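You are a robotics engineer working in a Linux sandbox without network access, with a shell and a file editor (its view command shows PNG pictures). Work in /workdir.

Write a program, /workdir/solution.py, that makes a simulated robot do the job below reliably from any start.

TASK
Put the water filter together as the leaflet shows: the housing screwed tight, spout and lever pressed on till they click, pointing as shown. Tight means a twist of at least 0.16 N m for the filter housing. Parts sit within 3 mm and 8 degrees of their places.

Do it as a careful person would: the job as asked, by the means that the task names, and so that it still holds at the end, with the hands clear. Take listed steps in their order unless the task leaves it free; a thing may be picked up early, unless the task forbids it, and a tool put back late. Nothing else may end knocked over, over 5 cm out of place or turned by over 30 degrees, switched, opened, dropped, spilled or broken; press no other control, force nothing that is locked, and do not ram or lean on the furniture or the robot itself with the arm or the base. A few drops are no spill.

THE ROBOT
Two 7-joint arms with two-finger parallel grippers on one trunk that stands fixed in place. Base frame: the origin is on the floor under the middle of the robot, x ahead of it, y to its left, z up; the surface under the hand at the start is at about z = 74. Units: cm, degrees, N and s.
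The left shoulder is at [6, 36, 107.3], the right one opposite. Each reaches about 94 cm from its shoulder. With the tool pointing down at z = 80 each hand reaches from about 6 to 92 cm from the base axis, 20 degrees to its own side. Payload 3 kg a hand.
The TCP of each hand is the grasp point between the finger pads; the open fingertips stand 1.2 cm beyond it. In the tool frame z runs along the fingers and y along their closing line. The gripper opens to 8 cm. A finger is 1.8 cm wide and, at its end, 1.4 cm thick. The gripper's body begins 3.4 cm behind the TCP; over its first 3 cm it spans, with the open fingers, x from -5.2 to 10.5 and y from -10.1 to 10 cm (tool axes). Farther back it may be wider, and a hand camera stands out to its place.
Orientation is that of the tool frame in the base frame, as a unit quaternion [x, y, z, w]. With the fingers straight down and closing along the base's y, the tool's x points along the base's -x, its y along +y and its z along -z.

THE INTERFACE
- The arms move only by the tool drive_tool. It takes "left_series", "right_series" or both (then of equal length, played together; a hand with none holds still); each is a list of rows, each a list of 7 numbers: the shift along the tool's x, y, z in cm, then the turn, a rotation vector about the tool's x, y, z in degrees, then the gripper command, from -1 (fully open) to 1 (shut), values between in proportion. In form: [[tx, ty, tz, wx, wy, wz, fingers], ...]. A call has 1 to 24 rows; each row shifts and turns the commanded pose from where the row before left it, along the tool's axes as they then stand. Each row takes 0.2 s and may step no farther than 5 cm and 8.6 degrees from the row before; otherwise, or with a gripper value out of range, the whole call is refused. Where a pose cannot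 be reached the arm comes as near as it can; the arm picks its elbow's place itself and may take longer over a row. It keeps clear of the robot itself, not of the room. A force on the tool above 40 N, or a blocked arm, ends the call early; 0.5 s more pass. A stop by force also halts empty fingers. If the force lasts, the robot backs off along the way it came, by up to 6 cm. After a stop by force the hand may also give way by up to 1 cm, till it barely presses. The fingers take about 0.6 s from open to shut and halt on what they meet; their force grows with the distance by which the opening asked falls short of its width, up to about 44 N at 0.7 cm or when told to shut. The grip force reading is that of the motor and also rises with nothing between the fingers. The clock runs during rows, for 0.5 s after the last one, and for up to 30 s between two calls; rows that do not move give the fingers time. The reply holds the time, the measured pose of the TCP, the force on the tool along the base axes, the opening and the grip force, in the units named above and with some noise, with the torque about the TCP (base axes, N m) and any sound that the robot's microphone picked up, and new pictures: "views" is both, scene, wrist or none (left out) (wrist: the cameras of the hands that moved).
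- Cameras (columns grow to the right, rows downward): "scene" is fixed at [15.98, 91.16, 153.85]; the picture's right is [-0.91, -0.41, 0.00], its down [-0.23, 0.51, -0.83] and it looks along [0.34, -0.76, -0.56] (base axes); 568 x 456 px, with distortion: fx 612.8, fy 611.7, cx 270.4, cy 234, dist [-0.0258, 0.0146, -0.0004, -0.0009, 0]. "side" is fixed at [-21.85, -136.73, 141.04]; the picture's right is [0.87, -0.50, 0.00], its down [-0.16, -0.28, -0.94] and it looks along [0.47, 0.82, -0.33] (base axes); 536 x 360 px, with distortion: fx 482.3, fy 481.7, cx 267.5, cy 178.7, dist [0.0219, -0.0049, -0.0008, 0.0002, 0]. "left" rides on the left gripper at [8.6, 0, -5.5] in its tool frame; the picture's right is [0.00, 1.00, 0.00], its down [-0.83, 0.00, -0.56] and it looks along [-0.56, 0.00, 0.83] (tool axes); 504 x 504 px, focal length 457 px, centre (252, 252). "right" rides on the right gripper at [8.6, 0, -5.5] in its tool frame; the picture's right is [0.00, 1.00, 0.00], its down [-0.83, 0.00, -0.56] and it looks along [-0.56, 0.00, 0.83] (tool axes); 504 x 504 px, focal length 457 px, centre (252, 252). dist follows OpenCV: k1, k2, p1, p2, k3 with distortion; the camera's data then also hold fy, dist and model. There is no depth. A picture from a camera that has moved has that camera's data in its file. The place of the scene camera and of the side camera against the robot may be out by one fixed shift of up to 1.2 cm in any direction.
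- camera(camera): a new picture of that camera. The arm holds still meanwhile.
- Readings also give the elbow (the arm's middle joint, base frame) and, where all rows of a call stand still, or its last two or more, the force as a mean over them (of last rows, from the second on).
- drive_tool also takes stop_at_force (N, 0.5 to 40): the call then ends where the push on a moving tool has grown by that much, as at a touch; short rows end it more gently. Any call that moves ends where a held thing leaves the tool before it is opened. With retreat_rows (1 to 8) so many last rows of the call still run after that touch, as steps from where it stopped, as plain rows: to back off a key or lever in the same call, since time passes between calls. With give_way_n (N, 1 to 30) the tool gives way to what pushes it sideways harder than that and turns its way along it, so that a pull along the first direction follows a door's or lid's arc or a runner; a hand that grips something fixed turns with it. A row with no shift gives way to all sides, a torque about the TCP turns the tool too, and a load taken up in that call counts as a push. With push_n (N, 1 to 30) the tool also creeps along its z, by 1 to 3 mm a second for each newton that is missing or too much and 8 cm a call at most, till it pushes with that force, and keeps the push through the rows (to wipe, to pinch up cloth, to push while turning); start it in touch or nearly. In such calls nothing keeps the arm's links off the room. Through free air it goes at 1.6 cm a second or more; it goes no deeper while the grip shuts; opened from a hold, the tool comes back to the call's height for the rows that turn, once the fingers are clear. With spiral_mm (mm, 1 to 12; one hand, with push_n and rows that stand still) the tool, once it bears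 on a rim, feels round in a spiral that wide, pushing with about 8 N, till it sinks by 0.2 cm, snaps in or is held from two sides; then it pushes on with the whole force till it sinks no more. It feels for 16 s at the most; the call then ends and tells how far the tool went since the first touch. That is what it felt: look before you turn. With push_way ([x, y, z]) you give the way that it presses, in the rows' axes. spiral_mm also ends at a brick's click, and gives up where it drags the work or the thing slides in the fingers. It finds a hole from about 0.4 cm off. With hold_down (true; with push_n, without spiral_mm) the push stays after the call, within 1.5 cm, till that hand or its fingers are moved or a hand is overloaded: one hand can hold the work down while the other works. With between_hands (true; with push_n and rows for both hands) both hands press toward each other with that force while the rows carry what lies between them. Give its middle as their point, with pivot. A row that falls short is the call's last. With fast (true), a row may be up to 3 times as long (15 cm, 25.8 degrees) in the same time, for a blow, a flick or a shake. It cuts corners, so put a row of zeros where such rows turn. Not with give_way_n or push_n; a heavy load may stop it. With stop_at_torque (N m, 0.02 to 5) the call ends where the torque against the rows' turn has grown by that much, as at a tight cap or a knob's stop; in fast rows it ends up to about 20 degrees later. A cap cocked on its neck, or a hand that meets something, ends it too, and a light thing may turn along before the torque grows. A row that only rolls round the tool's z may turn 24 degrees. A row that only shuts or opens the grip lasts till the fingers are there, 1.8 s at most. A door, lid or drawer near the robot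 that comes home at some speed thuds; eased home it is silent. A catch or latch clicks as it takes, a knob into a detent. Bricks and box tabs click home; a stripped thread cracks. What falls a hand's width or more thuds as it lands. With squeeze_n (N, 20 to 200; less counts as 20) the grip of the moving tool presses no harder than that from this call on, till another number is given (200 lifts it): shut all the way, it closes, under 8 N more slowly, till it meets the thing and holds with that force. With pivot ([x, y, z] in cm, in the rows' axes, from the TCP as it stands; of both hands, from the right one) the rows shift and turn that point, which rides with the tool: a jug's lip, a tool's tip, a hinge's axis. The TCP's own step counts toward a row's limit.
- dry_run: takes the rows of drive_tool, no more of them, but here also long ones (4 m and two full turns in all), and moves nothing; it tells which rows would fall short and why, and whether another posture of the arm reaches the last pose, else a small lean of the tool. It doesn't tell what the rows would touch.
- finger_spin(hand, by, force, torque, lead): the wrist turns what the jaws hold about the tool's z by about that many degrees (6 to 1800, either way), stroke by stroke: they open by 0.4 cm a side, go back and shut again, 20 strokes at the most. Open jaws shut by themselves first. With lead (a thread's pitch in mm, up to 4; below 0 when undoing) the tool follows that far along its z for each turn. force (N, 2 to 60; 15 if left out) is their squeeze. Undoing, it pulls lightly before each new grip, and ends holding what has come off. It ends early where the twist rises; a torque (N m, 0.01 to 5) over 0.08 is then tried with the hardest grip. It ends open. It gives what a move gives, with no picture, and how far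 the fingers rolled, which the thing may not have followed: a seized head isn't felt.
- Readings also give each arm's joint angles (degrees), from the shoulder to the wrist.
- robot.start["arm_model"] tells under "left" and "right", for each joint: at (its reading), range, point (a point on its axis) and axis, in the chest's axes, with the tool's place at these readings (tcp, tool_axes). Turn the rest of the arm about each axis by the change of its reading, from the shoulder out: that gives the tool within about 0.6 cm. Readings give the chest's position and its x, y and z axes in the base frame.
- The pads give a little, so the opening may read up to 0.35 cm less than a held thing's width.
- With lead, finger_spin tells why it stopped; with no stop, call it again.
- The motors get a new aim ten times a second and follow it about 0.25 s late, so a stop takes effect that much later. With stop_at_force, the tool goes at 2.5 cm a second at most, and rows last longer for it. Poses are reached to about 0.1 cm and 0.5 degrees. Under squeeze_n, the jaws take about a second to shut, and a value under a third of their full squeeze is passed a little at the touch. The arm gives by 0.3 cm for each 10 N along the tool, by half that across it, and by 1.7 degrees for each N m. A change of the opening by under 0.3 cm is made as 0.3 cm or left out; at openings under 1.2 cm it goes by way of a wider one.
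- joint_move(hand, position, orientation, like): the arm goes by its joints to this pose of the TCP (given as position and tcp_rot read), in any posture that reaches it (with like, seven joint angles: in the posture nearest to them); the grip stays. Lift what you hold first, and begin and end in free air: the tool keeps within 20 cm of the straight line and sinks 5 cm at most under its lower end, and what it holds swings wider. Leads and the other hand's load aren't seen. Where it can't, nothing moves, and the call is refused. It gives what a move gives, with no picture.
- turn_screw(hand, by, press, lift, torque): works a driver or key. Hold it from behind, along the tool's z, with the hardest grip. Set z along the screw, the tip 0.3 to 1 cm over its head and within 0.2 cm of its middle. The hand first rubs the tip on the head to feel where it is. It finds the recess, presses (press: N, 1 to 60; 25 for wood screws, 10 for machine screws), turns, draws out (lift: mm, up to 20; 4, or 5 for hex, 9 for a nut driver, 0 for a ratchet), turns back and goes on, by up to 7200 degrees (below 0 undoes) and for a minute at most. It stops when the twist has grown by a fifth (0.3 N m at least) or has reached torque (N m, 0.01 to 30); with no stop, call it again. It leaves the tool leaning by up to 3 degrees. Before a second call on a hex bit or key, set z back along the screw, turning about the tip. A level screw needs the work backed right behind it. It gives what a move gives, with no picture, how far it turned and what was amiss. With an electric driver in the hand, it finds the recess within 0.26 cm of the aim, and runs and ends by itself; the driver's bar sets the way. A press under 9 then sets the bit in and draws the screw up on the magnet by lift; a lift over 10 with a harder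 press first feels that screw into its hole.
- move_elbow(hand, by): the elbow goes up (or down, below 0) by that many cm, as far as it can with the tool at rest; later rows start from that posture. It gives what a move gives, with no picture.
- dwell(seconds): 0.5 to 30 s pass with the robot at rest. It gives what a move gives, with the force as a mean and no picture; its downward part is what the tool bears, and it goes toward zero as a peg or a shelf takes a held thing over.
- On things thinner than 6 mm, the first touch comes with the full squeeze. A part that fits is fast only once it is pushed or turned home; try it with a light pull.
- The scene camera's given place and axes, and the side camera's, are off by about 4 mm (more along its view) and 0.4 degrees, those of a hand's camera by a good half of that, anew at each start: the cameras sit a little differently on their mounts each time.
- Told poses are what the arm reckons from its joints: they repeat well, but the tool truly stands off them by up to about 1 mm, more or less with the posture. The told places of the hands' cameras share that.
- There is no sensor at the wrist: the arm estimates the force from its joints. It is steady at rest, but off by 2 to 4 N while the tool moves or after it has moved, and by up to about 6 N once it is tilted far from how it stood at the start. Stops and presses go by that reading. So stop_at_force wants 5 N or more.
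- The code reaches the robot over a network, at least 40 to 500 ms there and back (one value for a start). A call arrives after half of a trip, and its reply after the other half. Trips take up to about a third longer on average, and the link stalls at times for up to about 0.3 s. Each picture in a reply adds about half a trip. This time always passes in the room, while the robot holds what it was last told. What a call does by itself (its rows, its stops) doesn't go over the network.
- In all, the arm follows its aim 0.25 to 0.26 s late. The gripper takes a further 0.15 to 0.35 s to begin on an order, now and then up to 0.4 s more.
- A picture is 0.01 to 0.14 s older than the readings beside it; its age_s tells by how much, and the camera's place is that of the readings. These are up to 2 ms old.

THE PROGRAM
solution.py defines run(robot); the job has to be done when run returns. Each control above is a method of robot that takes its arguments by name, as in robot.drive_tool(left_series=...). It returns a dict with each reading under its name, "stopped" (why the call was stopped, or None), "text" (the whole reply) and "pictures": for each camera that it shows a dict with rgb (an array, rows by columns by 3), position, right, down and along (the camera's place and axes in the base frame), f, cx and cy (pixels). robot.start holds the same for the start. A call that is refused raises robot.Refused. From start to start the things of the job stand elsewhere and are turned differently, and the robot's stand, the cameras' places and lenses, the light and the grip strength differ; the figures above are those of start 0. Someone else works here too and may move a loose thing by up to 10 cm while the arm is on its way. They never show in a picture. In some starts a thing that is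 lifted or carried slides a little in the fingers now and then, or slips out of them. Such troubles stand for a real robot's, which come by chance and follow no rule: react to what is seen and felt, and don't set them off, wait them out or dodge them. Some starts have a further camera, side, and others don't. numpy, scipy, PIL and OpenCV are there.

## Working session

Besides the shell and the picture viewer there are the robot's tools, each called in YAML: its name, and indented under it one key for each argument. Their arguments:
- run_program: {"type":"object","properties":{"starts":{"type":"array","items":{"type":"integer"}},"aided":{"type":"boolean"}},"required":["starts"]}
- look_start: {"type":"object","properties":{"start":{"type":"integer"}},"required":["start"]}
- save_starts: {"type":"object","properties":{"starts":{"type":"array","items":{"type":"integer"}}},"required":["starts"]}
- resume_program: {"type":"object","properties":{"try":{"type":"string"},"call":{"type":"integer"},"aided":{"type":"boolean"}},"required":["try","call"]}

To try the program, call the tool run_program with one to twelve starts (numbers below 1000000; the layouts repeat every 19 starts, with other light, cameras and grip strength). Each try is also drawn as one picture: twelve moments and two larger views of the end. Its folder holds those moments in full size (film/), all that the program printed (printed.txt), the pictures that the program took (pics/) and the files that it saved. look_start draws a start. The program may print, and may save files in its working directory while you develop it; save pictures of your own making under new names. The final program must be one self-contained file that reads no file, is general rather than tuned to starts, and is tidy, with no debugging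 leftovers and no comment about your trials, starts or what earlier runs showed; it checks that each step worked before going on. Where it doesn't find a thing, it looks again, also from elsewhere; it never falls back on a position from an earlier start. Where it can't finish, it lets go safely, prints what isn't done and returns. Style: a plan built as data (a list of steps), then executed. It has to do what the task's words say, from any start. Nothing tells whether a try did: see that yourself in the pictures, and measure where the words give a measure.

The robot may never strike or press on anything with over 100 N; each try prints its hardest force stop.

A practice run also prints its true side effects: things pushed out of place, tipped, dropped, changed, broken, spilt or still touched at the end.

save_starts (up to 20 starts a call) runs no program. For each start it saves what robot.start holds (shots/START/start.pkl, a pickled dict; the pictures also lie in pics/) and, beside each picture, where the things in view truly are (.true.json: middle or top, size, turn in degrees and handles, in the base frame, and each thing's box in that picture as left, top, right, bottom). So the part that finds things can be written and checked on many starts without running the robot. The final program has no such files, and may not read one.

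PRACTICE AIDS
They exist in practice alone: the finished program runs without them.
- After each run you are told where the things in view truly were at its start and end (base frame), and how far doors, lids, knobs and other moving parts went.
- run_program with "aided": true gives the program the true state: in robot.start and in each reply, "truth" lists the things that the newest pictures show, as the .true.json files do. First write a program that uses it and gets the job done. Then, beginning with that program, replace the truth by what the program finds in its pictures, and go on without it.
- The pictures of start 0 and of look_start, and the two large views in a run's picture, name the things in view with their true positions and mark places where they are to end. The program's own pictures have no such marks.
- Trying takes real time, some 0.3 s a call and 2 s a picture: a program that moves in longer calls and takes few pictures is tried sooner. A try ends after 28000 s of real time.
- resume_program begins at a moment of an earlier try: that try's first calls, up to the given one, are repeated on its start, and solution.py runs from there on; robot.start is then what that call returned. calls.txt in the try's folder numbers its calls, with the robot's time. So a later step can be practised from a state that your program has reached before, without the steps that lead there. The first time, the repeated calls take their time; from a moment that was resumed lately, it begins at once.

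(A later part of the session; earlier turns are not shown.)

```bash
cd /workdir/dev; ls; wc -l src/*; cat src/i_job.py
```

```text
all.py
build.sh
c1.py
close.pkl
col.py
drops.pkl
e1.py
e2.py
e28.py
e29.py
e3.py
e30.py
e31.py
e32.py
e33.py
e34.py
e35.py
e36.py
e37.py
e38.py
e40.py
e41.py
e42.py
e43.py
ed.py
exp_head.py
final_044.py
g1.py
g2.py
g3.py
geo.py
head0.py
k1.py
k2.py
k3.py
k4.py
k5.py
k6.py
k7.py
k8.py
k9.py
leaf_all.png
lever_views.pkl
lib.py
list.py
list.txt
looks_spout.pkl
looks_spout1.pkl
m1.png
m2.png
mont.py
mountL1.npy
n.sh
o1.txt
o2.txt
old
p1.py
p1a.txt
p1b.txt
p2.py
probe.py
q1.py
q10.py
q2.py
q3.py
q4.py
q5.py
q6.py
q7.py
q8.py
q9.py
r1.py
r10.py
r11.py
r2.py
r3.py
r4.py
r5.py
r6.py
r7.py
r8.py
r9.py
rp.py
s1.py
s2.py
s3.py
s4.py
src
src_027
src_035
src_036
src_041
src_044
src_v1
sum.sh
t1.py
t2.py
t3.py
t4.py
t5.py
t6.py
t7.py
t8.py
t9.py
tail.py
u1.py
u2.py
u3.py
u4.py
v0.py
w1.py
w2.py
w3.py
w4.py
w5.py
x1.py
x2.py
y1.py
y2.py
y3.py
y4.py
y5.py
  100 src/a_geometry.py
  192 src/b_solids.py
   78 src/c_chain.py
   70 src/d_parts.py
  157 src/e_vision.py
  192 src/f_find.py
  155 src/g_arm.py
  298 src/h_planning.py
  684 src/i_job.py
 1926 total


# ---------------------------------------------------------------- the plan

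class Put(NamedTuple):
    """Putting one part in its place."""
    part: str
    seat: np.ndarray        # the part's pose in the frame of the base
    grips: list
    equals: list            # turns after which the part is the same
    looks: tuple            # heights over the seat at which part and seat are compared; nothing touches above the last
    lower_to: float = 0.0   # height over the seat to which it is lowered
    short_by: float = 0.3   # how far above that it may come to a stop
    pushes: tuple = (6, 12)  # N with which it is lowered straight, before it feels round for the way in
    clicks: bool = False    # whether it is then pressed home, or let go
    centre_on: str = None   # a seated part whose top guides this one
    squeeze: float = 9.0    # how far the jaws are asked to shut beyond the part's width
    topples: tuple = ()     # turns in which a part that has fallen over is let go, to topple into a better pose

    @property
    def let_go_at(self):
        return 0.0 if self.clicks else self.lower_to

    def in_a_crowd(self):
        """The same step with the jaws opened less, and more turns of the hand to choose from."""
        yaws = (0, -5, 5) if KINDS[self.part].round else (0,)
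        return self._replace(grips=[grip._replace(slack=0.9) for grip in self.grips],
                             equals=[equal @ turn(Z, yaw) for equal in self.equals for yaw in yaws])

    def __str__(self):
        return f"press the {self.part} on till it clicks" if self.clicks else f"put the {self.part} on"


class Tighten(NamedTuple):
    """Screwing a part down by its knob, pressing on it so that the base does not turn along."""
    part: str
    seat: np.ndarray        # the part's pose in the frame of the base, before the first turn
    knob: Grip
    pitch: float            # cm a turn
    travel: float           # cm from where the thread takes to where the part bears
    push: float             # N
    twist: float            # N m

    @property
    def degrees(self):
        return 360 * self.travel / self.pitch

    def __str__(self):
        return f"screw the {self.part} tight"


SPINS = [turn(Z, spin) for spin in range(0, 360, 15)]


def either_way_up(height):
    return SPINS + [shift(z=height) @ UPSIDE_DOWN @ spin for spin in SPINS]


def spare_grips(shape, height, width, tilts, **more):
    """Grips for standing a part up or getting it out of a crowd."""
    return grips(shape, height, width, tilts=tilts, for_seating=False, **more)


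def across_spout(height, tilts, axis=UPRIGHT, cost=1.0):
    """Grips with the fingertips on the tube of a spout that lies on its side."""
    found = spare_grips(SPOUT, height, 0.9, tilts, spins=(90, 270), depth=0.85, cost=cost, axis=axis)
    return [grip._replace(back_out=2.5) for grip in found]


def along_lever(height, tilts, inward=0.0):
    """Grips from the tip of the lever's arm to the back of its hub, for turning it over."""
    return [grip for side in (1, -1)
            for grip in spare_grips(LEVER, height, 4.5, tilts, spins=(0, 180), depth=0.5, cost=1.0,
                                    axis=turn(Z, side * DROOP) @ shift(-side * inward, -1.0))]


def on_arch(bend):
    return shift(2.7, 0, 8.6) @ turn(Y, bend) @ shift(-2.7)


ASIDE = (-30, -15, 15, 30)
ON_THREAD = POST @ shift(z=3.4)

PLAN = [
    Put("seal", POST @ shift(z=2.6),
        grips(SEAL, 1.05, 2.6)
        + spare_grips(SEAL, 0.9, 2.6, (-47, 60, 90), depth=0.5)
        + spare_grips(SEAL, 1.2, 2.6, ASIDE),
        either_way_up(1.2), looks=(5.3, 3.7), lower_to=1.45, short_by=1.4, pushes=(6,), squeeze=0.35,
        topples=(turn(Y, 20),)),
    Put("cartridge", POST @ shift(z=3.8),
        grips(CARTRIDGE, 4.2, 3.4)
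        + spare_grips(CARTRIDGE, 5.9, 3.4, (-45, -50))
        + spare_grips(CARTRIDGE, 5.9, 3.4, (0, -70, -90) + ASIDE, cost=1.0),
        either_way_up(7.3), looks=(4.2, 2.5)),
    Put("sleeve", POST @ shift(z=2.6),
        grips(SLEEVE, 5.4, 5.0)
        + spare_grips(SLEEVE, 6.8, 5.0, (-45, -55))
        + spare_grips(SLEEVE, 7.2, 5.0, (0, -70, -90) + ASIDE, cost=1.0),
        either_way_up(8.4), looks=(10.8, 9.0), centre_on="cartridge"),
    Put("stopper", POST @ shift(z=10.1),
        grips(STOPPER, 2.4, 1.8)
        + spare_grips(STOPPER, 2.7, 1.8, ASIDE, cost=1.0)
        + spare_grips(STOPPER, 1.17, 4.8, (-95, 108, -140, 150), depth=0.5, cost=1.0),
        SPINS, looks=(3.6, 1.6), centre_on="cartridge", topples=(turn(Y, 62), turn(Y, 135))),
    Put("housing", ON_THREAD,
        grips(HOUSING, 12.2, 3.8)
        + spare_grips(HOUSING, 12.35, 3.8, (-45, -55, -65, -78, -90), depth=0.5)
        + spare_grips(HOUSING, 12.35, 3.8, (45, 55, 65), depth=0.5, cost=0.7)
        + spare_grips(HOUSING, 9.0, 7.0, (-55, -70), depth=0.8, cost=2.0)
        + spare_grips(HOUSING, 6.0, 7.0, (-90, 90), depth=0.8, cost=2.0),
        SPINS, looks=(11.2, 1.1)),
    Tighten("housing", ON_THREAD, first(grips(HOUSING, 12.4, 3.8)), pitch=0.3, travel=0.75, push=16, twist=0.3),
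    Put("spout", IN_SOCKET,
        grips(SPOUT, 8.4, 0.9, tilts=(0, -6, 6, -12, 12))
        + grips(SPOUT, 8.4, 0.9, spins=(-15, 15, 165, 195), tilts=(0, -12, 12), cost=2.0)
        + [grip for height in (4.3, 5.6, 7.0) for grip in across_spout(height, (-90, 62, 70, 78, 90))]
        + [grip for height in (4.3, 5.6) for grip in across_spout(height, (-55, -62), cost=2.5)]
        + [grip for bend in (0, 45, 90, 135, 180) for grip in across_spout(0, (-90, -70, 70, 90), on_arch(bend))],
        [UPRIGHT], looks=(4.0, 2.1), lower_to=0.25, clicks=True),
    Put("lever", STEM @ shift(z=3.15),
        grips(LEVER, 1.35, 2.5, spins=range(0, 360, 6), tilts=(-35, -30, -25, 0, 15, 20, 25, 30))
        + along_lever(1.25, (-47, 60))
        + along_lever(1.2, (-90, 90), inward=0.42)
        + along_lever(0.55, (-137, 150, 180), inward=0.35),
        [UPRIGHT], looks=(3.8, 1.6), lower_to=0.3, short_by=0.25, clicks=True,
        topples=tuple(turn(X, DROOP * (abs(tip) > 90)) @ turn(Y, tip) for tip in (20, -20, 106, -106))),
]

STATIONS = [[(34, 33, 20), (34, 6, 20), (52, 16, 14)],
            [(30, 18, 8), (44, 42, 10), (50, 4, 4), (54, 28, 8)]]
LIFT = 2.2
FOUND, STILL_THERE, SITS = 1.1, 0.85, 0.7
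MOST_ROUNDS, MOST_TROUBLES, MOST_STROKES = 30, 8, 30


def station(x, y, pitch, height=50.0):
    """The tool pose that holds the camera over a point of the table, pitched forward."""
    return shift(x, y, TABLE + height) @ turn(Y, -pitch) @ DOWN @ turn(Z, 90) @ inverse(CAMERA)


# ---------------------------------------------------------------- carrying it out

class Job:
    def __init__(self, robot):
        self.arms = {side: Arm(robot, side) for side in ("left", "right")}
        self.things, self.seated, self.unsure = {}, [], set(KINDS)
        self.top, self.leaflets, self.clutter = np.zeros(GROUND.shape[:2], bool), [], np.zeros((0, 3))
        self.sought, self.misses, self.shunned, self.turned, self.faults = set(), {}, [], 0.0, []

    # -- knowing where things are

    def others(self, *names):
        return [thing for name, thing in self.things.items() if name not in names]

    def room(self, *without, **margins):
        return Room(self.others(*without) + self.leaflets, self.clutter, self.shunned, **margins)

    def note(self, name, thing):
        """Record where a thing is. What is seated rides with the base."""
        if name == "base" and self.seated:
            motion = thing.pose @ inverse(self.things["base"].pose)
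            self.things.update({part: self.things[part].moved(motion) for part in self.seated})
        self.things[name] = thing
        self.unsure.discard(name)

    def note_miss(self, name):
        """Doubt that a thing is where it seemed to be. The second time, that place is ruled out."""
        self.unsure.add(name)
        here = around(self.things[name].middle, 3)
        self.misses[name] = self.misses.get(name, 0) + here
        if self.misses[name][here].max(initial=0) >= 2:
            del self.things[name]

    def views_from(self, arm, poses):
        """Pictures from those of the tool poses that the arm can get to."""
        views = []
        for pose in filter(arm.reaches, poses):
            with contextlib.suppress(Blocked):
                self.swing(self.use(arm), pose)
                views.append(arm.look())
                views[-1].in_front += [arm.held] if arm.load else []
        return views

    def survey(self, places):
        """Look over the whole table with both hands."""
        views = [view for side, sign in (("left", 1), ("right", -1))
                 for view in self.views_from(self.arms[side], [station(x, sign * y, pitch) for x, y, pitch in places])]
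        if not views:
            raise Trouble("no hand gets over the table")
        search = Search(views, [])
        self.top |= search.table_top()
        self.leaflets = self.leaflets or search.leaflets(self.top)
        search.account_for(*self.leaflets)
        self.recognise(search, self.top)
        self.clutter = search.clutter(self.top)

    def recognise(self, search, area):
        """Check the things that the views should show, and search the area for those that are missing."""
        loose = [name for name in KINDS if name not in self.seated]
        for name in loose:
            thing = self.things.get(name)
            if thing is not None and any(view.shows(view.project(thing.hull)).mean() > 0.8 for view in search.views):
                score, seen = Search(search.views, self.others(name)).judge(thing)
                self.unsure.add(name)
                if score > FOUND:
                    self.note(name, seen)
        search.account_for(*self.others(*self.unsure))
        for name in [name for name in loose if name in self.unsure]:
            score, thing = 0.0, None
            if name == "spout" and "stand" not in self.unsure:
                in_stand = Thing(SPOUT, self.things["stand"].pose @ IN_STAND)
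                self.things.setdefault(name, in_stand)
                score, thing = search.judge(in_stand)
            if score < STILL_THERE:
                score, thing = search.find(KINDS[name], area & (self.misses.get(name, 0) < 2))
                if score < FOUND:
                    continue
            self.note(name, thing)
            search.account_for(thing)

    def look_near(self, name):
        """Look from above round the place where the thing was last."""
        x, y, _ = self.things[name].middle
        arm = self.arms["left" if y > 0 else "right"]
        views = self.views_from(arm, [station(np.clip(x - 14, 30, 54), y + side, 16, 44) for side in (-7, 7)])
        if views:
            self.recognise(Search(views, self.leaflets), self.top & around((x, y, TABLE), 25))

    def look_for(self, name):
        """Look where the thing was last, then over the whole table, then from other places."""
        self.sought.add(name)
        if name in self.things:
            self.look_near(name)
        for places in STATIONS:
            if name in self.unsure:
                self.survey(places)
        if name in self.unsure:
            self.misses.pop(name, None)
            raise Trouble(f"the {name} is not to be seen")

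    # -- getting about

    @property
    def holder(self):
        return next((arm for arm in self.arms.values() if arm.load), None)

    def use(self, arm):
        """Get the other arm out of this one's way."""
        for other in self.arms.values():
            if other is not arm and distance(other.aim, other.park) > 3:
                self.swing(other, other.park)
        return arm

    def swing(self, arm, goal):
        """Go to the goal by the joints, high above everything."""
        if not self.top.any() and arm.aim[2, 3] < CRUISE + 9:
            arm.line(at_level(arm.aim, CRUISE + 10))
        up, down, joints = way_by_joints(arm, goal, self.room())
        arm.follow(up)
        arm.jump(down[0], joints)
        arm.follow(down[1:])

    def carry_to(self, arm, place):
        """Bring what the arm holds to the place, low over the table if it can be."""
        goal = place @ inverse(arm.load.pose)
        path = way_by_rows(self.use(arm), goal, self.room(headroom=arm.slide_room))
        if path is None:
            self.swing(arm, goal)
        else:
            arm.follow(path)

    def stops(self, step, here):
        """Poses in which a part can be let go on its way: the most upright first, then those near and clear."""
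        kind, leaning = KINDS[step.part], lean(here.pose)
        tips = [tip for tip in kind.tips if tip is UPRIGHT
                or (abs(lean(tip) - leaning) < 30 if kind.round else tip[2, :3] @ here.pose[2, :3] > 0.5)]
        tips = sorted(tips + [tip for tip in step.topples if lean(tip) < leaning - 20], key=lean)
        in_socket = range(-120, 141, 20) if step.part == "spout" else ()
        stops = [self.things["base"].pose @ IN_SOCKET @ turn(Z, yaw) for yaw in in_socket]
        inland = cv2.distanceTransform(self.top.astype(np.uint8), cv2.DIST_L2, 3) * CELL > 8
        spots = GROUND[::8, ::8][inland[::8, ::8]]
        hemmed_in = np.maximum(14 - level_gaps(spots, self.clutter), 0)
        spots = spots[np.argsort(np.linalg.norm(spots - here.middle, axis=1) + 2 * hemmed_in)]
        free = level_gaps(spots, np.vstack([self.room(step.part).points, self.clutter]))
        for tip in tips:
            rest = resting(kind.shape, tip)[0]
            roomy = spots[free > np.abs(carry(rest, kind.shape.hull)[:, :2]).max() + 3.5]
            yaws = [0] if kind.round and tip is UPRIGHT else range(0, 360, 60)
            stops += [frame(spot) @ turn(Z, yaw) @ rest for spot in roomy[:48 // len(yaws)] for yaw in yaws]
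        return stops

    # -- taking a part

    def see_closely(self, name, view, pose):
        """The part in a close view, or None. One that had to be searched for may lie otherwise than it seemed."""
< truncated lines 430-500 >
...turn score

    # -- putting it down

    def seat_of(self, step):
        seat = self.things["base"].pose @ step.seat
        if step.centre_on:
            guide = self.things[step.centre_on]
            seat[:2, 3] = carry(guide.pose, guide.shape.hull[:, 2].max() * Z)[:2]
        return seat

    def see_base(self, view, doubt, *in_front):
        """Find the base in a close view."""
        thing, support = fit(self.things["base"], [view], self.others("base") + list(in_front),
                             np.array([doubt, doubt, 0, 0, 0, 5 * doubt]))
        if support < 0.3:
            self.unsure.add("base")
            raise Trouble("the base is not where it was")
        self.note("base", thing)

    def tool_for(self, step, arm, place):
        """The tool pose that puts the held part at the place, with no needless turn of a round one."""
        if KINDS[step.part].round:
            place = place @ turn(Z, -heading(inverse(arm.held.pose) @ place))
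        return place @ inverse(arm.load.pose)

    def release(self, step, arm, place):
        """Let go of the part, which then rests at the place, and leave it: backward if it overhangs a finger."""
        self.note(step.part, Thing(KINDS[step.part].shape, place))
        arm.let_go()
        if arm.grip.back_out:
            arm.line(arm.aim @ shift(z=-arm.grip.back_out), stride=1.0)
        arm.line(raised(arm.aim, LOOK_FROM), stride=1.5)

    def set_down(self, step, leg):
        """Rest the part at a stop and let go of it."""
        arm = leg.arm
        if step.part == "spout" and lean(leg.end) < 10:
            self.insert(step._replace(seat=inverse(self.things["base"].pose) @ leg.end, short_by=0.8), leg)
        else:
            self.carry_to(arm, raised(leg.end, 2.0))
            self.see_load(arm, arm.look())
            tool = self.tool_for(step, arm, leg.end)
            arm.line(raised(tool, 1.2))
            arm.feel_to(raised(tool, -0.3), 5, 0.12)
        self.release(step, arm, leg.end)
        if step.topples:
            self.unsure.add(step.part)

    def compare(self, step, arm, doubt):
        """See the held part and its seat in one picture. Gives the part's pose in the frame of the seat."""
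        view = arm.look()
        self.see_load(arm, view)
        self.see_base(view, doubt, arm.held)
        return inverse(self.seat_of(step)) @ arm.held.pose

    def line_up(self, step, arm):
        """Compare part and seat in pictures from lower and lower, till the part is right above it."""
        self.compare(step, arm, 0.35)
        for height in step.looks[-1:] * 3:
            tool = raised(self.tool_for(step, arm, self.seat_of(step)), height)
            arm.line(at_level(tool, max(tool[2, 3], arm.aim[2, 3] - 0.5)))
            if arm.aim[2, 3] > tool[2, 3] + 0.05 and arm.feel_to(tool, 6, 0.25) > 0.3:
                raise Trouble(f"the {step.part} met something above its seat")
            miss = self.compare(step, arm, 0.12)
            if np.linalg.norm(miss[:2, 3]) < 0.1 and lean(arm.held.pose) < 1.0:
                return

    def insert(self, step, leg):
        """Carry the part over its seat, line it up and lower it, feeling for the way in if it meets a rim."""
        arm = leg.arm
        self.carry_to(arm, raised(leg.end, step.looks[0] - step.let_go_at + arm.slide_room))
        self.line_up(step, arm)
        tool = self.tool_for(step, arm, self.seat_of(step))
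        arm.line(raised(tool, step.looks[-1] - 0.1))
        goal = raised(tool, step.lower_to)
        if all(arm.feel_to(goal, force, 0.15) > min(step.short_by, 0.3) for force in step.pushes):
            arm.feel_for_hole()
        if arm.pose[2, 3] > goal[2, 3] + step.short_by:
            raise Trouble(f"the {step.part} does not go down to its seat")

    def point_right(self, step, arm):
        """Let go of the part, which stands loose on its seat, to see which way it points; then turn it as need be."""
        self.release(step, arm, raised(self.seat_of(step), step.lower_to))
        if not self.see_on_base(step.part, arm.look(), 0.35):
            self.unsure.add(step.part)
            raise Trouble(f"the {step.part} does not stand on its seat")
        seat = raised(self.seat_of(step), step.lower_to)
        off = heading(inverse(seat) @ self.things[step.part].pose)
        tool = seat @ turn(Z, off) @ arm.grip.tool
        arm.line(raised(tool, 2.5))
        if arm.feel_to(tool, 8, 0.25) > 0.3:
            raise Trouble(f"the hand met something on its way to the {step.part}")
        arm.close_on(step.part)
        if abs(off) > 1.5:
            arm.follow(between(arm.aim, seat @ arm.grip.tool, swing=2.0))

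    def click(self, arm):
        """Press the part till it is heard to snap in."""
        for force in (26, 34):
            if not arm.clicked:
                arm.play([raised(arm.aim, -0.08 * k) for k in range(1, 25)], stop_at_force=force)
                arm.ease_off()

    def press_home(self, step, arm):
        """Point the part and press it in, with a new grip if it does not click."""
        for _ in range(3):
            if not arm.clicked:
                self.point_right(step, arm)
                self.click(arm)
        if not arm.clicked:
            raise Trouble(f"the {step.part} does not click")

    def seat(self, step, leg):
        """Put the part on its seat, let go and look whether it sits there."""
        arm, name = leg.arm, step.part
        arm.clicked = False
        self.insert(step, leg)
        if step.clicks:
            self.press_home(step, arm)
        self.release(step, arm, self.seat_of(step))
        self.seated.append(name)
        seen = self.see_on_base(name, arm.look(), 0.35)
        off = abs(heading(inverse(self.seat_of(step)) @ self.things[name].pose))
        if step.clicks and seen and off > 8:
            self.faults.append(f"the {name} points {off:.0f} degrees off")
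        if not step.clicks and not seen:
            self.rule_out_elsewhere(name)

    def see_on_base(self, name, view, doubt):
        """Find the base, and the part on it, in a close view. False if the part does not show clearly."""
        on_base = inverse(self.things["base"].pose) @ self.things[name].pose
        self.see_base(view, doubt)
        search, thing = Search([view], []), Thing(KINDS[name].shape, self.things["base"].pose @ on_base)
        score, thing = search.judge(thing, np.array([0.08, 0.08, 0.15, 0.5, 0.5, 3.0]))
        if not KINDS[name].round:
            score, thing = search.judge_turn(thing)
        if score > SITS:
            self.note(name, thing)
        return score > SITS

    def rule_out_elsewhere(self, name):
        """A part that went on by feel but does not show clearly counts as seated if it lies nowhere around."""
        on_base = inverse(self.things["base"].pose) @ self.things[name].pose
        self.seated.remove(name)
        self.unsure.add(name)
        self.look_near(name)
        seat = self.things["base"].pose @ on_base
        if name not in self.unsure and distance(self.things[name].pose, seat) > 3:
            raise Trouble(f"the {name} has come off its seat")
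        self.note(name, Thing(KINDS[name].shape, seat))
        self.seated.append(name)

    def next_leg(self, step):
        """Plan with room to spare if there is any, else with less."""
        here = self.holder.held if self.holder else self.things[step.part]
        seat, stops = raised(self.seat_of(step), step.let_go_at), self.stops(step, here)
        for way, leeway in ((step, 0.0), (step.in_a_crowd(), 0.1), (step.in_a_crowd(), 0.7)):
            leg = plan_leg(list(self.arms.values()), way, here.pose, seat, stops, self.room(step.part, leeway=leeway))
            if leg:
                return leg
        if not self.holder:
            self.note_miss(step.part)
        self.survey(STATIONS[0])
        raise Trouble(f"no hand can bring the {step.part} to its seat")

    def put(self, step):
        """Do what the part needs next: look for it, take it, or put it down. True once it is seated."""
        missing = self.unsure & {"base", step.part}
        if missing:
            self.look_for(min(missing))
        elif step.part not in self.seated:
            leg = self.next_leg(step)
            self.shunned.append((leg.arm, (leg.end if self.holder else leg.start) @ leg.grip.tool))
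            (self.take if not self.holder else self.seat if leg.to_seat else self.set_down)(step, leg)
            self.shunned.pop()
        return step.part in self.seated

    # -- screwing

    def screwed(self, step):
        """The pose of the part as far as it is screwed down."""
        return raised(self.things["base"].pose @ step.seat, -min(step.pitch * self.turned / 360, step.travel))

    def knob_of(self, step, arm):
        """The tool pose on the knob, with the wrist as it stands."""
        tool = self.screwed(step) @ step.knob.tool
        return tool @ turn(Z, heading(inverse(tool) @ arm.aim))

    def go_to_knob(self, step):
        """Bring the hand that is best placed over the knob, unless one is there already. Gives its arm."""
        arm = min(self.arms.values(), key=lambda arm: distance(arm.aim, self.screwed(step)))
        if distance(arm.aim, raised(self.knob_of(step, arm), LOOK_FROM)) > 3:
            reach = Reach(list(self.arms.values()), self.screwed(step), SPINS, [step.knob], self.room(step.part))
            leg = best_leg(reach, reach, [step.knob])
            if not leg:
                raise Trouble(f"no hand can reach the knob of the {step.part}")
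            arm = self.use(leg.arm)
            self.swing(arm, raised(leg.start @ step.knob.tool, LOOK_FROM))
            self.see_base(arm.look(), 0.35)
        arm.grip = step.knob
        arm.let_go()
        return arm

    def grip_anew(self, step, arm):
        """Turn the open hand back, clear of the part, as far as is needed and the wrist goes; then grip the knob."""
        arm.line(raised(self.knob_of(step, arm), 0.5))
        needed = max(step.degrees - self.turned, 0) + 80 - arm.roll_room(1)
        arm.roll(-max(min(needed, arm.roll_room(-1) - 12), 0), 22)
        arm.line(self.knob_of(step, arm))
        arm.close_on(step.part)

    def stroke(self, step, arm, firm):
        """Turn the knob while pressing on it: fast while it runs free, then slowly. True if the twist stopped it."""
        to_go, before, room = step.degrees - self.turned, arm.pose, arm.roll_room(1)
        degrees, rate = (20, 2) if firm else (min(to_go - 50, 200), 10) if to_go > 60 else (max(to_go, 0) + 20, 4)
        stopped = arm.roll(min(degrees, room - 8), rate, wait=4, push_n=step.push, stop_at_torque=step.twist)
        by_wrist = room - arm.roll_room(1)
        self.turned += by_wrist - wrap(by_wrist + spin_between(before, arm.pose))
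        return "torque" in str(stopped)

    def tighten(self, step):
        """Turn the part till it is down and two strokes in a row meet the twist.

        Strokes near the end start from a new grip, as a hand that also pulls sideways would turn the base along.
        """
        if "base" in self.unsure:
            self.look_for("base")
        arm, firm = self.go_to_knob(step), 0
        self.grip_anew(step, arm)
        for _ in range(MOST_STROKES):
            firm = firm + 1 if self.stroke(step, arm, firm) else 0
            if firm == 2 or self.turned > step.degrees + 400:
                break
            if arm.roll_room(1) < 30 or (not firm and self.turned >= step.degrees - 60):
                arm.play([raised(arm.aim, 0.05 * step.push * (not firm))])
                arm.let_go()
                arm.aim = arm.pose
                self.grip_anew(step, arm)
        if firm < 2:
            raise Trouble(f"the {step.part} does not get tight")
        if self.turned < step.degrees - 100:
            back = min(90, arm.roll_room(-1) - 8)
            arm.roll(-back, 6, wait=4, push_n=step.push)
            self.turned -= back
            raise Trouble(f"the {step.part} binds before it is down")
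        self.release(step, arm, raised(self.things["base"].pose @ step.seat, -step.travel))
        self.see_on_base(step.part, arm.look(), 0.5)
        return True

    # -- going through the plan

    def back_off(self):
        """Take the hands up and away from whatever they touch."""
        for arm in self.arms.values():
            if arm.aim[2, 3] < CRUISE:
                if arm.grip and not arm.load:
                    arm.let_go()
                arm.line(raised(arm.aim, 4), stride=1.5)

    def note_drop(self, step):
        arm = self.holder
        self.things[step.part], arm.load = Thing(KINDS[step.part].shape, arm.held.pose), None
        self.unsure.add(step.part)

    def do(self, step):
        """Work at the step till it is done. After a trouble, back off and go on from what is seen then."""
        work, troubles, shaken = self.put if isinstance(step, Put) else self.tighten, [], False
        for _ in range(MOST_ROUNDS):
            try:
                if shaken:
                    shaken = False
                    self.back_off()
                if work(step):
                    return
            except Trouble as trouble:
                if isinstance(trouble, Dropped):
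                    self.note_drop(step)
                print(f"Setback while trying to {step}: {trouble}")
                troubles, shaken = troubles + [trouble], True
                if len(troubles) == MOST_TROUBLES:
                    break
        raise Trouble(troubles[-1] if troubles else "it makes no headway")

    def put_away(self, step):
        """Rest what a hand still holds on the table, or else on whatever is under it."""
        arm = self.holder
        here = [arm.grip._replace(tool=inverse(arm.load.pose))]
        for stop in self.stops(step, arm.held):
            leg = best_leg(Hold(arm), Reach([arm], stop, step.equals, here, self.room()), here)
            if leg:
                return self.set_down(step, leg)
        arm.feel_to(raised(arm.aim, TABLE - lowest(arm.aim, arm.bodies)[0]), 6)
        return self.release(step, arm, arm.held.pose)

    def wind_up(self, step):
        """Leave the hands empty and clear of the work, as far as that can be done."""
        chores = [self.back_off, lambda: self.holder and self.put_away(step)]
        for chore in chores + [functools.partial(self.use, arm) for arm in self.arms.values()]:
            try:
                chore()
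            except Dropped:
                self.note_drop(step)
            except Trouble as trouble:
                self.faults.append(str(trouble))


def run(robot):
    job = Job(robot)
    for number, step in enumerate(PLAN):
        try:
            job.do(step)
        except Trouble as trouble:
            job.faults += [f"{step}: {trouble}"] + [str(later) for later in PLAN[number + 1:]]
            break
    job.wind_up(step)
    for fault in job.faults:
        print("Not done:", fault)
```

```bash
cd /workdir/dev; cat src/h_planning.py
```

```text
# ---------------------------------------------------------------- choosing grips and ways

LOOK_FROM = 7.0
CRUISE = TABLE + 23.0


class Room:
    """What stands on the table: known things, and clutter of which only the rough bulk is known.

    The things count as smaller by `leeway`, and everything as taller by `headroom`. `shunned` lists arms with tool
    poses at which something went wrong.
    """

    def __init__(self, things, clutter, shunned, leeway=0.0, headroom=0.0):
        self.things, self.shunned, self.leeway = things, shunned, leeway
        skins = np.vstack([np.zeros((0, 3))] + [thing.skin for thing in things])
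        self.points, self.clutter = [np.vstack([points + rise * Z for rise in {0.0, headroom}])
                                     for points in (skins, clutter)]

    @staticmethod
    def least_gaps(points, poses, bodies):
        gaps = np.full(len(poses), 3.0)
        for body in bodies:
            low, high = body.shape.hull.min(0) - 3, body.shape.hull.max(0) + 3
            for k, pose in enumerate(poses):
                local = carry(inverse(pose @ body.pose), points)
                local = local[((local > low) & (local < high)).all(1)]
                if len(local):
                    gaps[k] = min(gaps[k], body.shape.gap(local).min())
        return gaps

    def clearance(self, poses, bodies):
        """How near the bodies, which ride with the tool, come to a known thing at each pose; 3 cm at the most."""
        places = np.reshape(poses, (-1, 4, 4))[:, :3, 3]
        low, high = places.min(0, initial=999) - 32, places.max(0, initial=-999) + 32
        near = ((self.points > low) & (self.points < high)).all(1)
        return self.least_gaps(self.points[near], poses, bodies) + self.leeway

    def mishaps(self, arm, tools):
        """How often something went wrong for the arm near each of the tool poses. Other turns count less."""
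        return sum((np.linalg.norm(tools[:, :3, 3] - pose[:3, 3], axis=1) < 3)
                   * np.where(np.einsum("kij,ij->k", tools[:, :3, :3], pose[:3, :3]) > 2.6, 1.0, 0.3)
                   for other, pose in self.shunned if other is arm)

    def arm_clearance(self, chain, joints):
        balls = chain.balls(joints)
        gaps = [thing.gap(balls) for thing in self.things if thing.shape is LEAFLET] + [balls[..., 2] - TABLE - 6]
        return np.min(gaps, axis=(0, 2)) - 6.0


def lowest(poses, bodies):
    """The height of the lowest point of the bodies at each pose."""
    poses = np.reshape(poses, (-1, 4, 4))
    return (poses[:, 2, :3] @ np.vstack([body.hull for body in bodies]).T).min(1) + poses[:, 2, 3]


def level_gaps(spots, points):
    """How far each spot is from the nearest of the points, seen from above."""
    return np.array([np.linalg.norm((points - spot)[:, :2], axis=1).min(initial=99.0) for spot in spots])


def way_across(chain, start, end, joints):
    """Poses and postures that lead from start to end within the joints' ranges, by the shorter turn if it can be."""
    short = spin_between(start, end)
    for spin in (short, short - 360 * np.sign(short)):
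        path = between(start, end, spin, stride=1.5, swing=3.75)
        postures, spare = chain.follow(path, joints)
        if spare[2:].min(initial=9) > 2:
            return path, postures
    return None, None


def is_clear(poses, bodies, room, margin):
    """At which of the poses the bodies keep the margin from the table and the things on it."""
    return ((lowest(poses, bodies) > TABLE + 1.5 * margin) & (room.clearance(poses, bodies) > margin)
            & (room.least_gaps(room.clutter, poses, bodies) > margin - 1))


def sagging(path, ends, bodies, room):
    """The level path, let down with gentle slopes wherever there is room under it, at its ends to the heights given."""
    path, sag = np.array(path), np.zeros(len(path))
    for depth in range(1, 25):
        deeper = sag == depth - 1
        if deeper.any():
            sag[deeper] += is_clear(shift(z=-depth) @ path[deeper], bodies, room, 2.1)
    sag[[0, -1]] = np.minimum(sag[[0, -1]], path[0, 2, 3] - np.array(ends))
    apart = np.abs(np.subtract.outer(range(len(path)), range(len(path))))
    sag = (sag + 1.5 * np.maximum(apart - 1, 0)).min(1)
    return [raised(pose, -depth) for pose, depth in zip(path, sag)]


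def way_by_rows(arm, goal, room):
    """Poses that lead to the goal low over the table, rising only where the things on the way require it."""
    ends = arm.aim[2, 3], goal[2, 3]
    for height in range(0, 22, 2):
        start, end = [at_level(pose, max(ends) + height) for pose in (arm.aim, goal)]
        across, postures = way_across(arm.chain, start, end, arm.joints)
        if across is None or not is_clear([start] * (height > 0) + across[:-1], arm.bodies, room, 1.0).all():
            continue
        low = sagging([start] + across, ends, arm.bodies, room)
        for path in (low, [start] + across):
            postures, spare = arm.chain.follow(path, arm.joints)
            if spare[3:].min(initial=9) > 2 and room.arm_clearance(arm.chain, postures).min() > 1:
                return between(arm.aim, path[0], stride=3) + path[:0:-2][::-1] + between(path[-1], goal, stride=3)
    return None


def way_up(chain, pose, joints, bodies, level, straighten):
    """Poses that lift the bodies to a level and turn the tool toward pointing down, as far as the arm can do so.

    Gives them with the last posture.
    """
    top = raised(pose, max(level - lowest(pose, bodies)[0], 0))
    axis = np.cross(top[:3, 2], -Z)
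    turned = frame(top[:3, 3], (turn(unit(axis), straighten * (180 - lean(top))) @ top)[:3, :3])
    path = [pose] + between(pose, top) * (distance(pose, top) > 0.5) + between(top, turned) * (angle(top, turned) > 5)
    postures, spare = chain.follow(path, joints)
    count = 1 + np.cumprod(spare[1:] > 0).sum()
    return path[:count], postures[count - 1]


def way_by_joints(arm, goal, room):
    """Poses that lead up from the tool and down to the goal, and the posture to swing into between them."""
    bodies, posture, ways = arm.bodies, arm.chain.postures([goal])[0][0], []
    for level, straighten in itertools.product(CRUISE + np.arange(0, 21, 4), (0.0, 0.6)):
        up, start = way_up(arm.chain, arm.aim, arm.joints, bodies, level, straighten)
        down, end = way_up(arm.chain, goal, posture, bodies, level, straighten)
        sweep = np.linspace(start, end, 24)
        tools = arm.chain.forward(sweep)[0]
        margin = min(room.clearance(tools[1:-1], bodies).min() - 2.5, room.arm_clearance(arm.chain, sweep).min() - 1,
                     lowest(tools, bodies).min() - TABLE - 12)
        ways.append((margin, (up[1:], down[::-1], end)))
        if margin > 0:
            break
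    return max(ways, key=first)[1]


class Grip(NamedTuple):
    """A way to hold a part: the tool's pose in the part's frame, and the part's width between the pads."""
    tool: np.ndarray
    width: float
    for_seating: bool
    cost: float
    slack: float = 1.8
    back_out: float = 0.0

    @property
    def opening(self):
        return min(self.width + self.slack, 8.0)


def grips(shape, height, width, spins=(0,), tilts=(0,), for_seating=True, cost=0.0, depth=PAD_MIDDLE, axis=UPRIGHT):
    """The grips at a height on the z of the frame `axis`, `depth` beyond the TCP, that leave the part room."""
    found = []
    for spin, tilt in itertools.product(spins, tilts):
        tool = axis @ shift(z=height) @ turn(Z, spin) @ DOWN @ turn(Y, tilt) @ shift(z=-depth)
        skin = carry(inverse(tool), shape.skin)
        if PALM.gap(skin).min() > 0.25 and Fingers(width + 0.3).gap(skin).min() > 0.04:
            found.append(Grip(tool, width, for_seating, cost + abs(tilt) / 60))
    return found


class Reach:
    """How well each arm can hold a part at a pose: by each grip, and in each of the part's equal positions."""

    def __init__(self, arms, pose, equals, grips, room):
        self.places = np.array([pose @ equal for equal in equals])
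        tools = np.array([self.places @ grip.tool for grip in grips]).reshape(-1, 4, 4)
        openings = np.repeat([grip.opening for grip in grips], len(equals))
        gaps = np.minimum(lowest(tools, hand(8)[:1]) - TABLE - 0.3, 2.0)
        for opening in set(openings):
            gaps[(openings == opening) & (lowest(tools, hand(opening)[1:]) < TABLE - 0.2)] = -1
        postures = {arm: self.postures(arm.chain, tools, gaps > 0.3, room) for arm in arms}
        gaps[np.max([spare for _, spare in postures.values()], axis=0) < 5] = -1
        crowding = np.zeros(len(tools))
        for opening, height in itertools.product(set(openings), (0, 3, 6)):
            some = (openings == opening) & (gaps > 0.3)
            gaps[some] = np.minimum(gaps[some], room.clearance(shift(z=height) @ tools[some], hand(opening)))
            if height == 0:
                crowding[some] = np.clip(2 - Room.least_gaps(room.clutter, tools[some], hand(opening)), 0, 3)
        self.worth, self.joints = {}, {}
        for arm, (joints, spare) in postures.items():
            worth = np.minimum(spare, 30) / 30 + np.sqrt(np.maximum(gaps, 0)) * 1.5 - crowding
            mishaps = room.mishaps(arm, tools)
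            worth -= np.abs(joints[:, [2, 4]]).sum(1) / 200 + mishaps
            usable = (spare >= 5) & (gaps > 0.3) & (mishaps < 2)
            self.worth[arm] = np.where(usable, worth, -np.inf).reshape(len(grips), -1)
            self.joints[arm] = joints.reshape(len(grips), -1, 7)

    @staticmethod
    def postures(chain, tools, some, room):
        """The postures for some of the tool poses, and the degrees that they have to spare there and just above.

        Reaching far across, toward where the other arm is parked, counts as having little to spare.
        """
        joints, spare = np.zeros((len(tools), 7)), np.full(len(tools), -90.0)
        if some.any():
            joints[some], there = chain.postures(tools[some])
            above = chain.solve(shift(z=LOOK_FROM) @ tools[some], joints[some], 4)[1]
            outward = np.sign(chain.shoulder[1]) * np.c_[tools[some, 1, 3], chain.balls(joints[some])[:, 0, 1]]
            across = 3 * (outward + (35, 27.5)).min(1)
            spare[some] = np.where(room.arm_clearance(chain, joints[some]) > 1, np.min([there, above, across], 0), -90)
        return joints, spare

    def by_grip(self):
        return np.max([worth.max(1) for worth in self.worth.values()], axis=0)


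class Hold:
    """The reach of a part that an arm holds already."""

    def __init__(self, arm):
        self.places = np.array([arm.held.pose])
        self.worth, self.joints = {arm: np.zeros((1, 1))}, {arm: arm.joints[None, None]}


class Leg(NamedTuple):
    """One carry: the part's pose as it is taken and as it is put down, and whether that is on its seat."""
    worth: float
    arm: Arm
    grip: Grip
    start: np.ndarray
    end: np.ndarray
    to_seat: bool = False


def best_leg(start, end, grips):
    """The best carry between two reaches that needs no change of posture on the way, or None."""
    legs = []
    likeness = np.einsum("sij,eij->se", start.places[:, :3, :3], end.places[:, :3, :3])
    turning = np.degrees(np.arccos(np.clip((likeness - 1) / 2, -1, 1)))
    for arm in start.worth:
        swing = np.abs(start.joints[arm][:, :, None] - end.joints[arm][:, None]).max(-1)
        worth = start.worth[arm][:, :, None] + end.worth[arm][:, None] - swing / 300 - turning / 250
        worth -= np.array([grip.cost for grip in grips])[:, None, None]
        ranked = np.argsort(-worth, axis=None)[:np.isfinite(worth).sum()]
        for rank in np.unique(np.geomspace(1, len(ranked), 12).astype(int)) if len(ranked) else []:
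            g, s, e = np.unravel_index(ranked[rank - 1], worth.shape)
            legs.append((worth[g, s, e], arm, grips[g], start.places[s], end.places[e], start.joints[arm][g, s]))
    for *leg, joints in sorted(legs, key=first, reverse=True):
        leg = Leg(*leg)
        tools = [place @ leg.grip.tool for place in (leg.start, leg.end)]
        level = max(tool[2, 3] for tool in tools) + LOOK_FROM
        if way_across(leg.arm.chain, *[at_level(tool, level) for tool in tools], joints)[0]:
            return leg
    return None


def best_few(grips, worth, count=10):
    order = np.argsort(-(worth - [grip.cost for grip in grips]))
    order = order[np.isfinite(worth[order])]
    return [grips[k] for k in order[::len(order) // count + 1]]


def plan_leg(arms, step, pose, seat, stops, room):
    """The next carry of a part: to its seat if one grip serves both ends, else to a stop for a new grip, else None.

    If the seat is more than one stop away, the stop is that which leaves the part most upright and open to most grips.
    """
    def reach(at, grips):
        return Reach(arms, at, step.equals, grips, room)

    seating = [grip for grip in step.grips if grip.for_seating]
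    seating = [grip for grip, worth in zip(seating, reach(seat, seating).by_grip()) if np.isfinite(worth)]
    if not seating:
        return None
    at_seat = reach(seat, seating)
    holder = next((arm for arm in arms if arm.load), None)
    if holder:
        taking, at_start = [holder.grip._replace(tool=inverse(holder.load.pose))], Hold(holder)
        direct = holder.grip.for_seating and best_leg(at_start, reach(seat, taking), taking)
    else:
        direct = best_leg(reach(pose, seating), at_seat, seating)
    if direct:
        return direct._replace(to_seat=True)
    if not holder:
        taking = best_few(step.grips, reach(pose, step.grips).by_grip())
        if not taking:
            return None
        at_start = reach(pose, taking)
    seating = best_few(seating, at_seat.by_grip())
    spares = [grip for grip in step.grips if not grip.for_seating]
    at_seat, routes, detours = reach(seat, seating), [], []
    for _, alike in itertools.groupby(stops, key=lambda stop: round(lean(stop))):
        for stop in alike:
            leg = best_leg(at_start, reach(stop, taking), taking)
            last = leg and best_leg(reach(stop, seating), at_seat, seating)
            if last:
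                routes.append((leg.worth + last.worth - distance(pose, stop) / 40, leg))
            elif leg and distance(pose, stop) > 5:
                detours.append((np.isfinite(reach(stop, spares).by_grip()).sum() + leg.worth / 10, leg))
            if len(routes) == 6:
                break
        if routes or detours:
            return max(routes or detours, key=first)[1]
    return None
```

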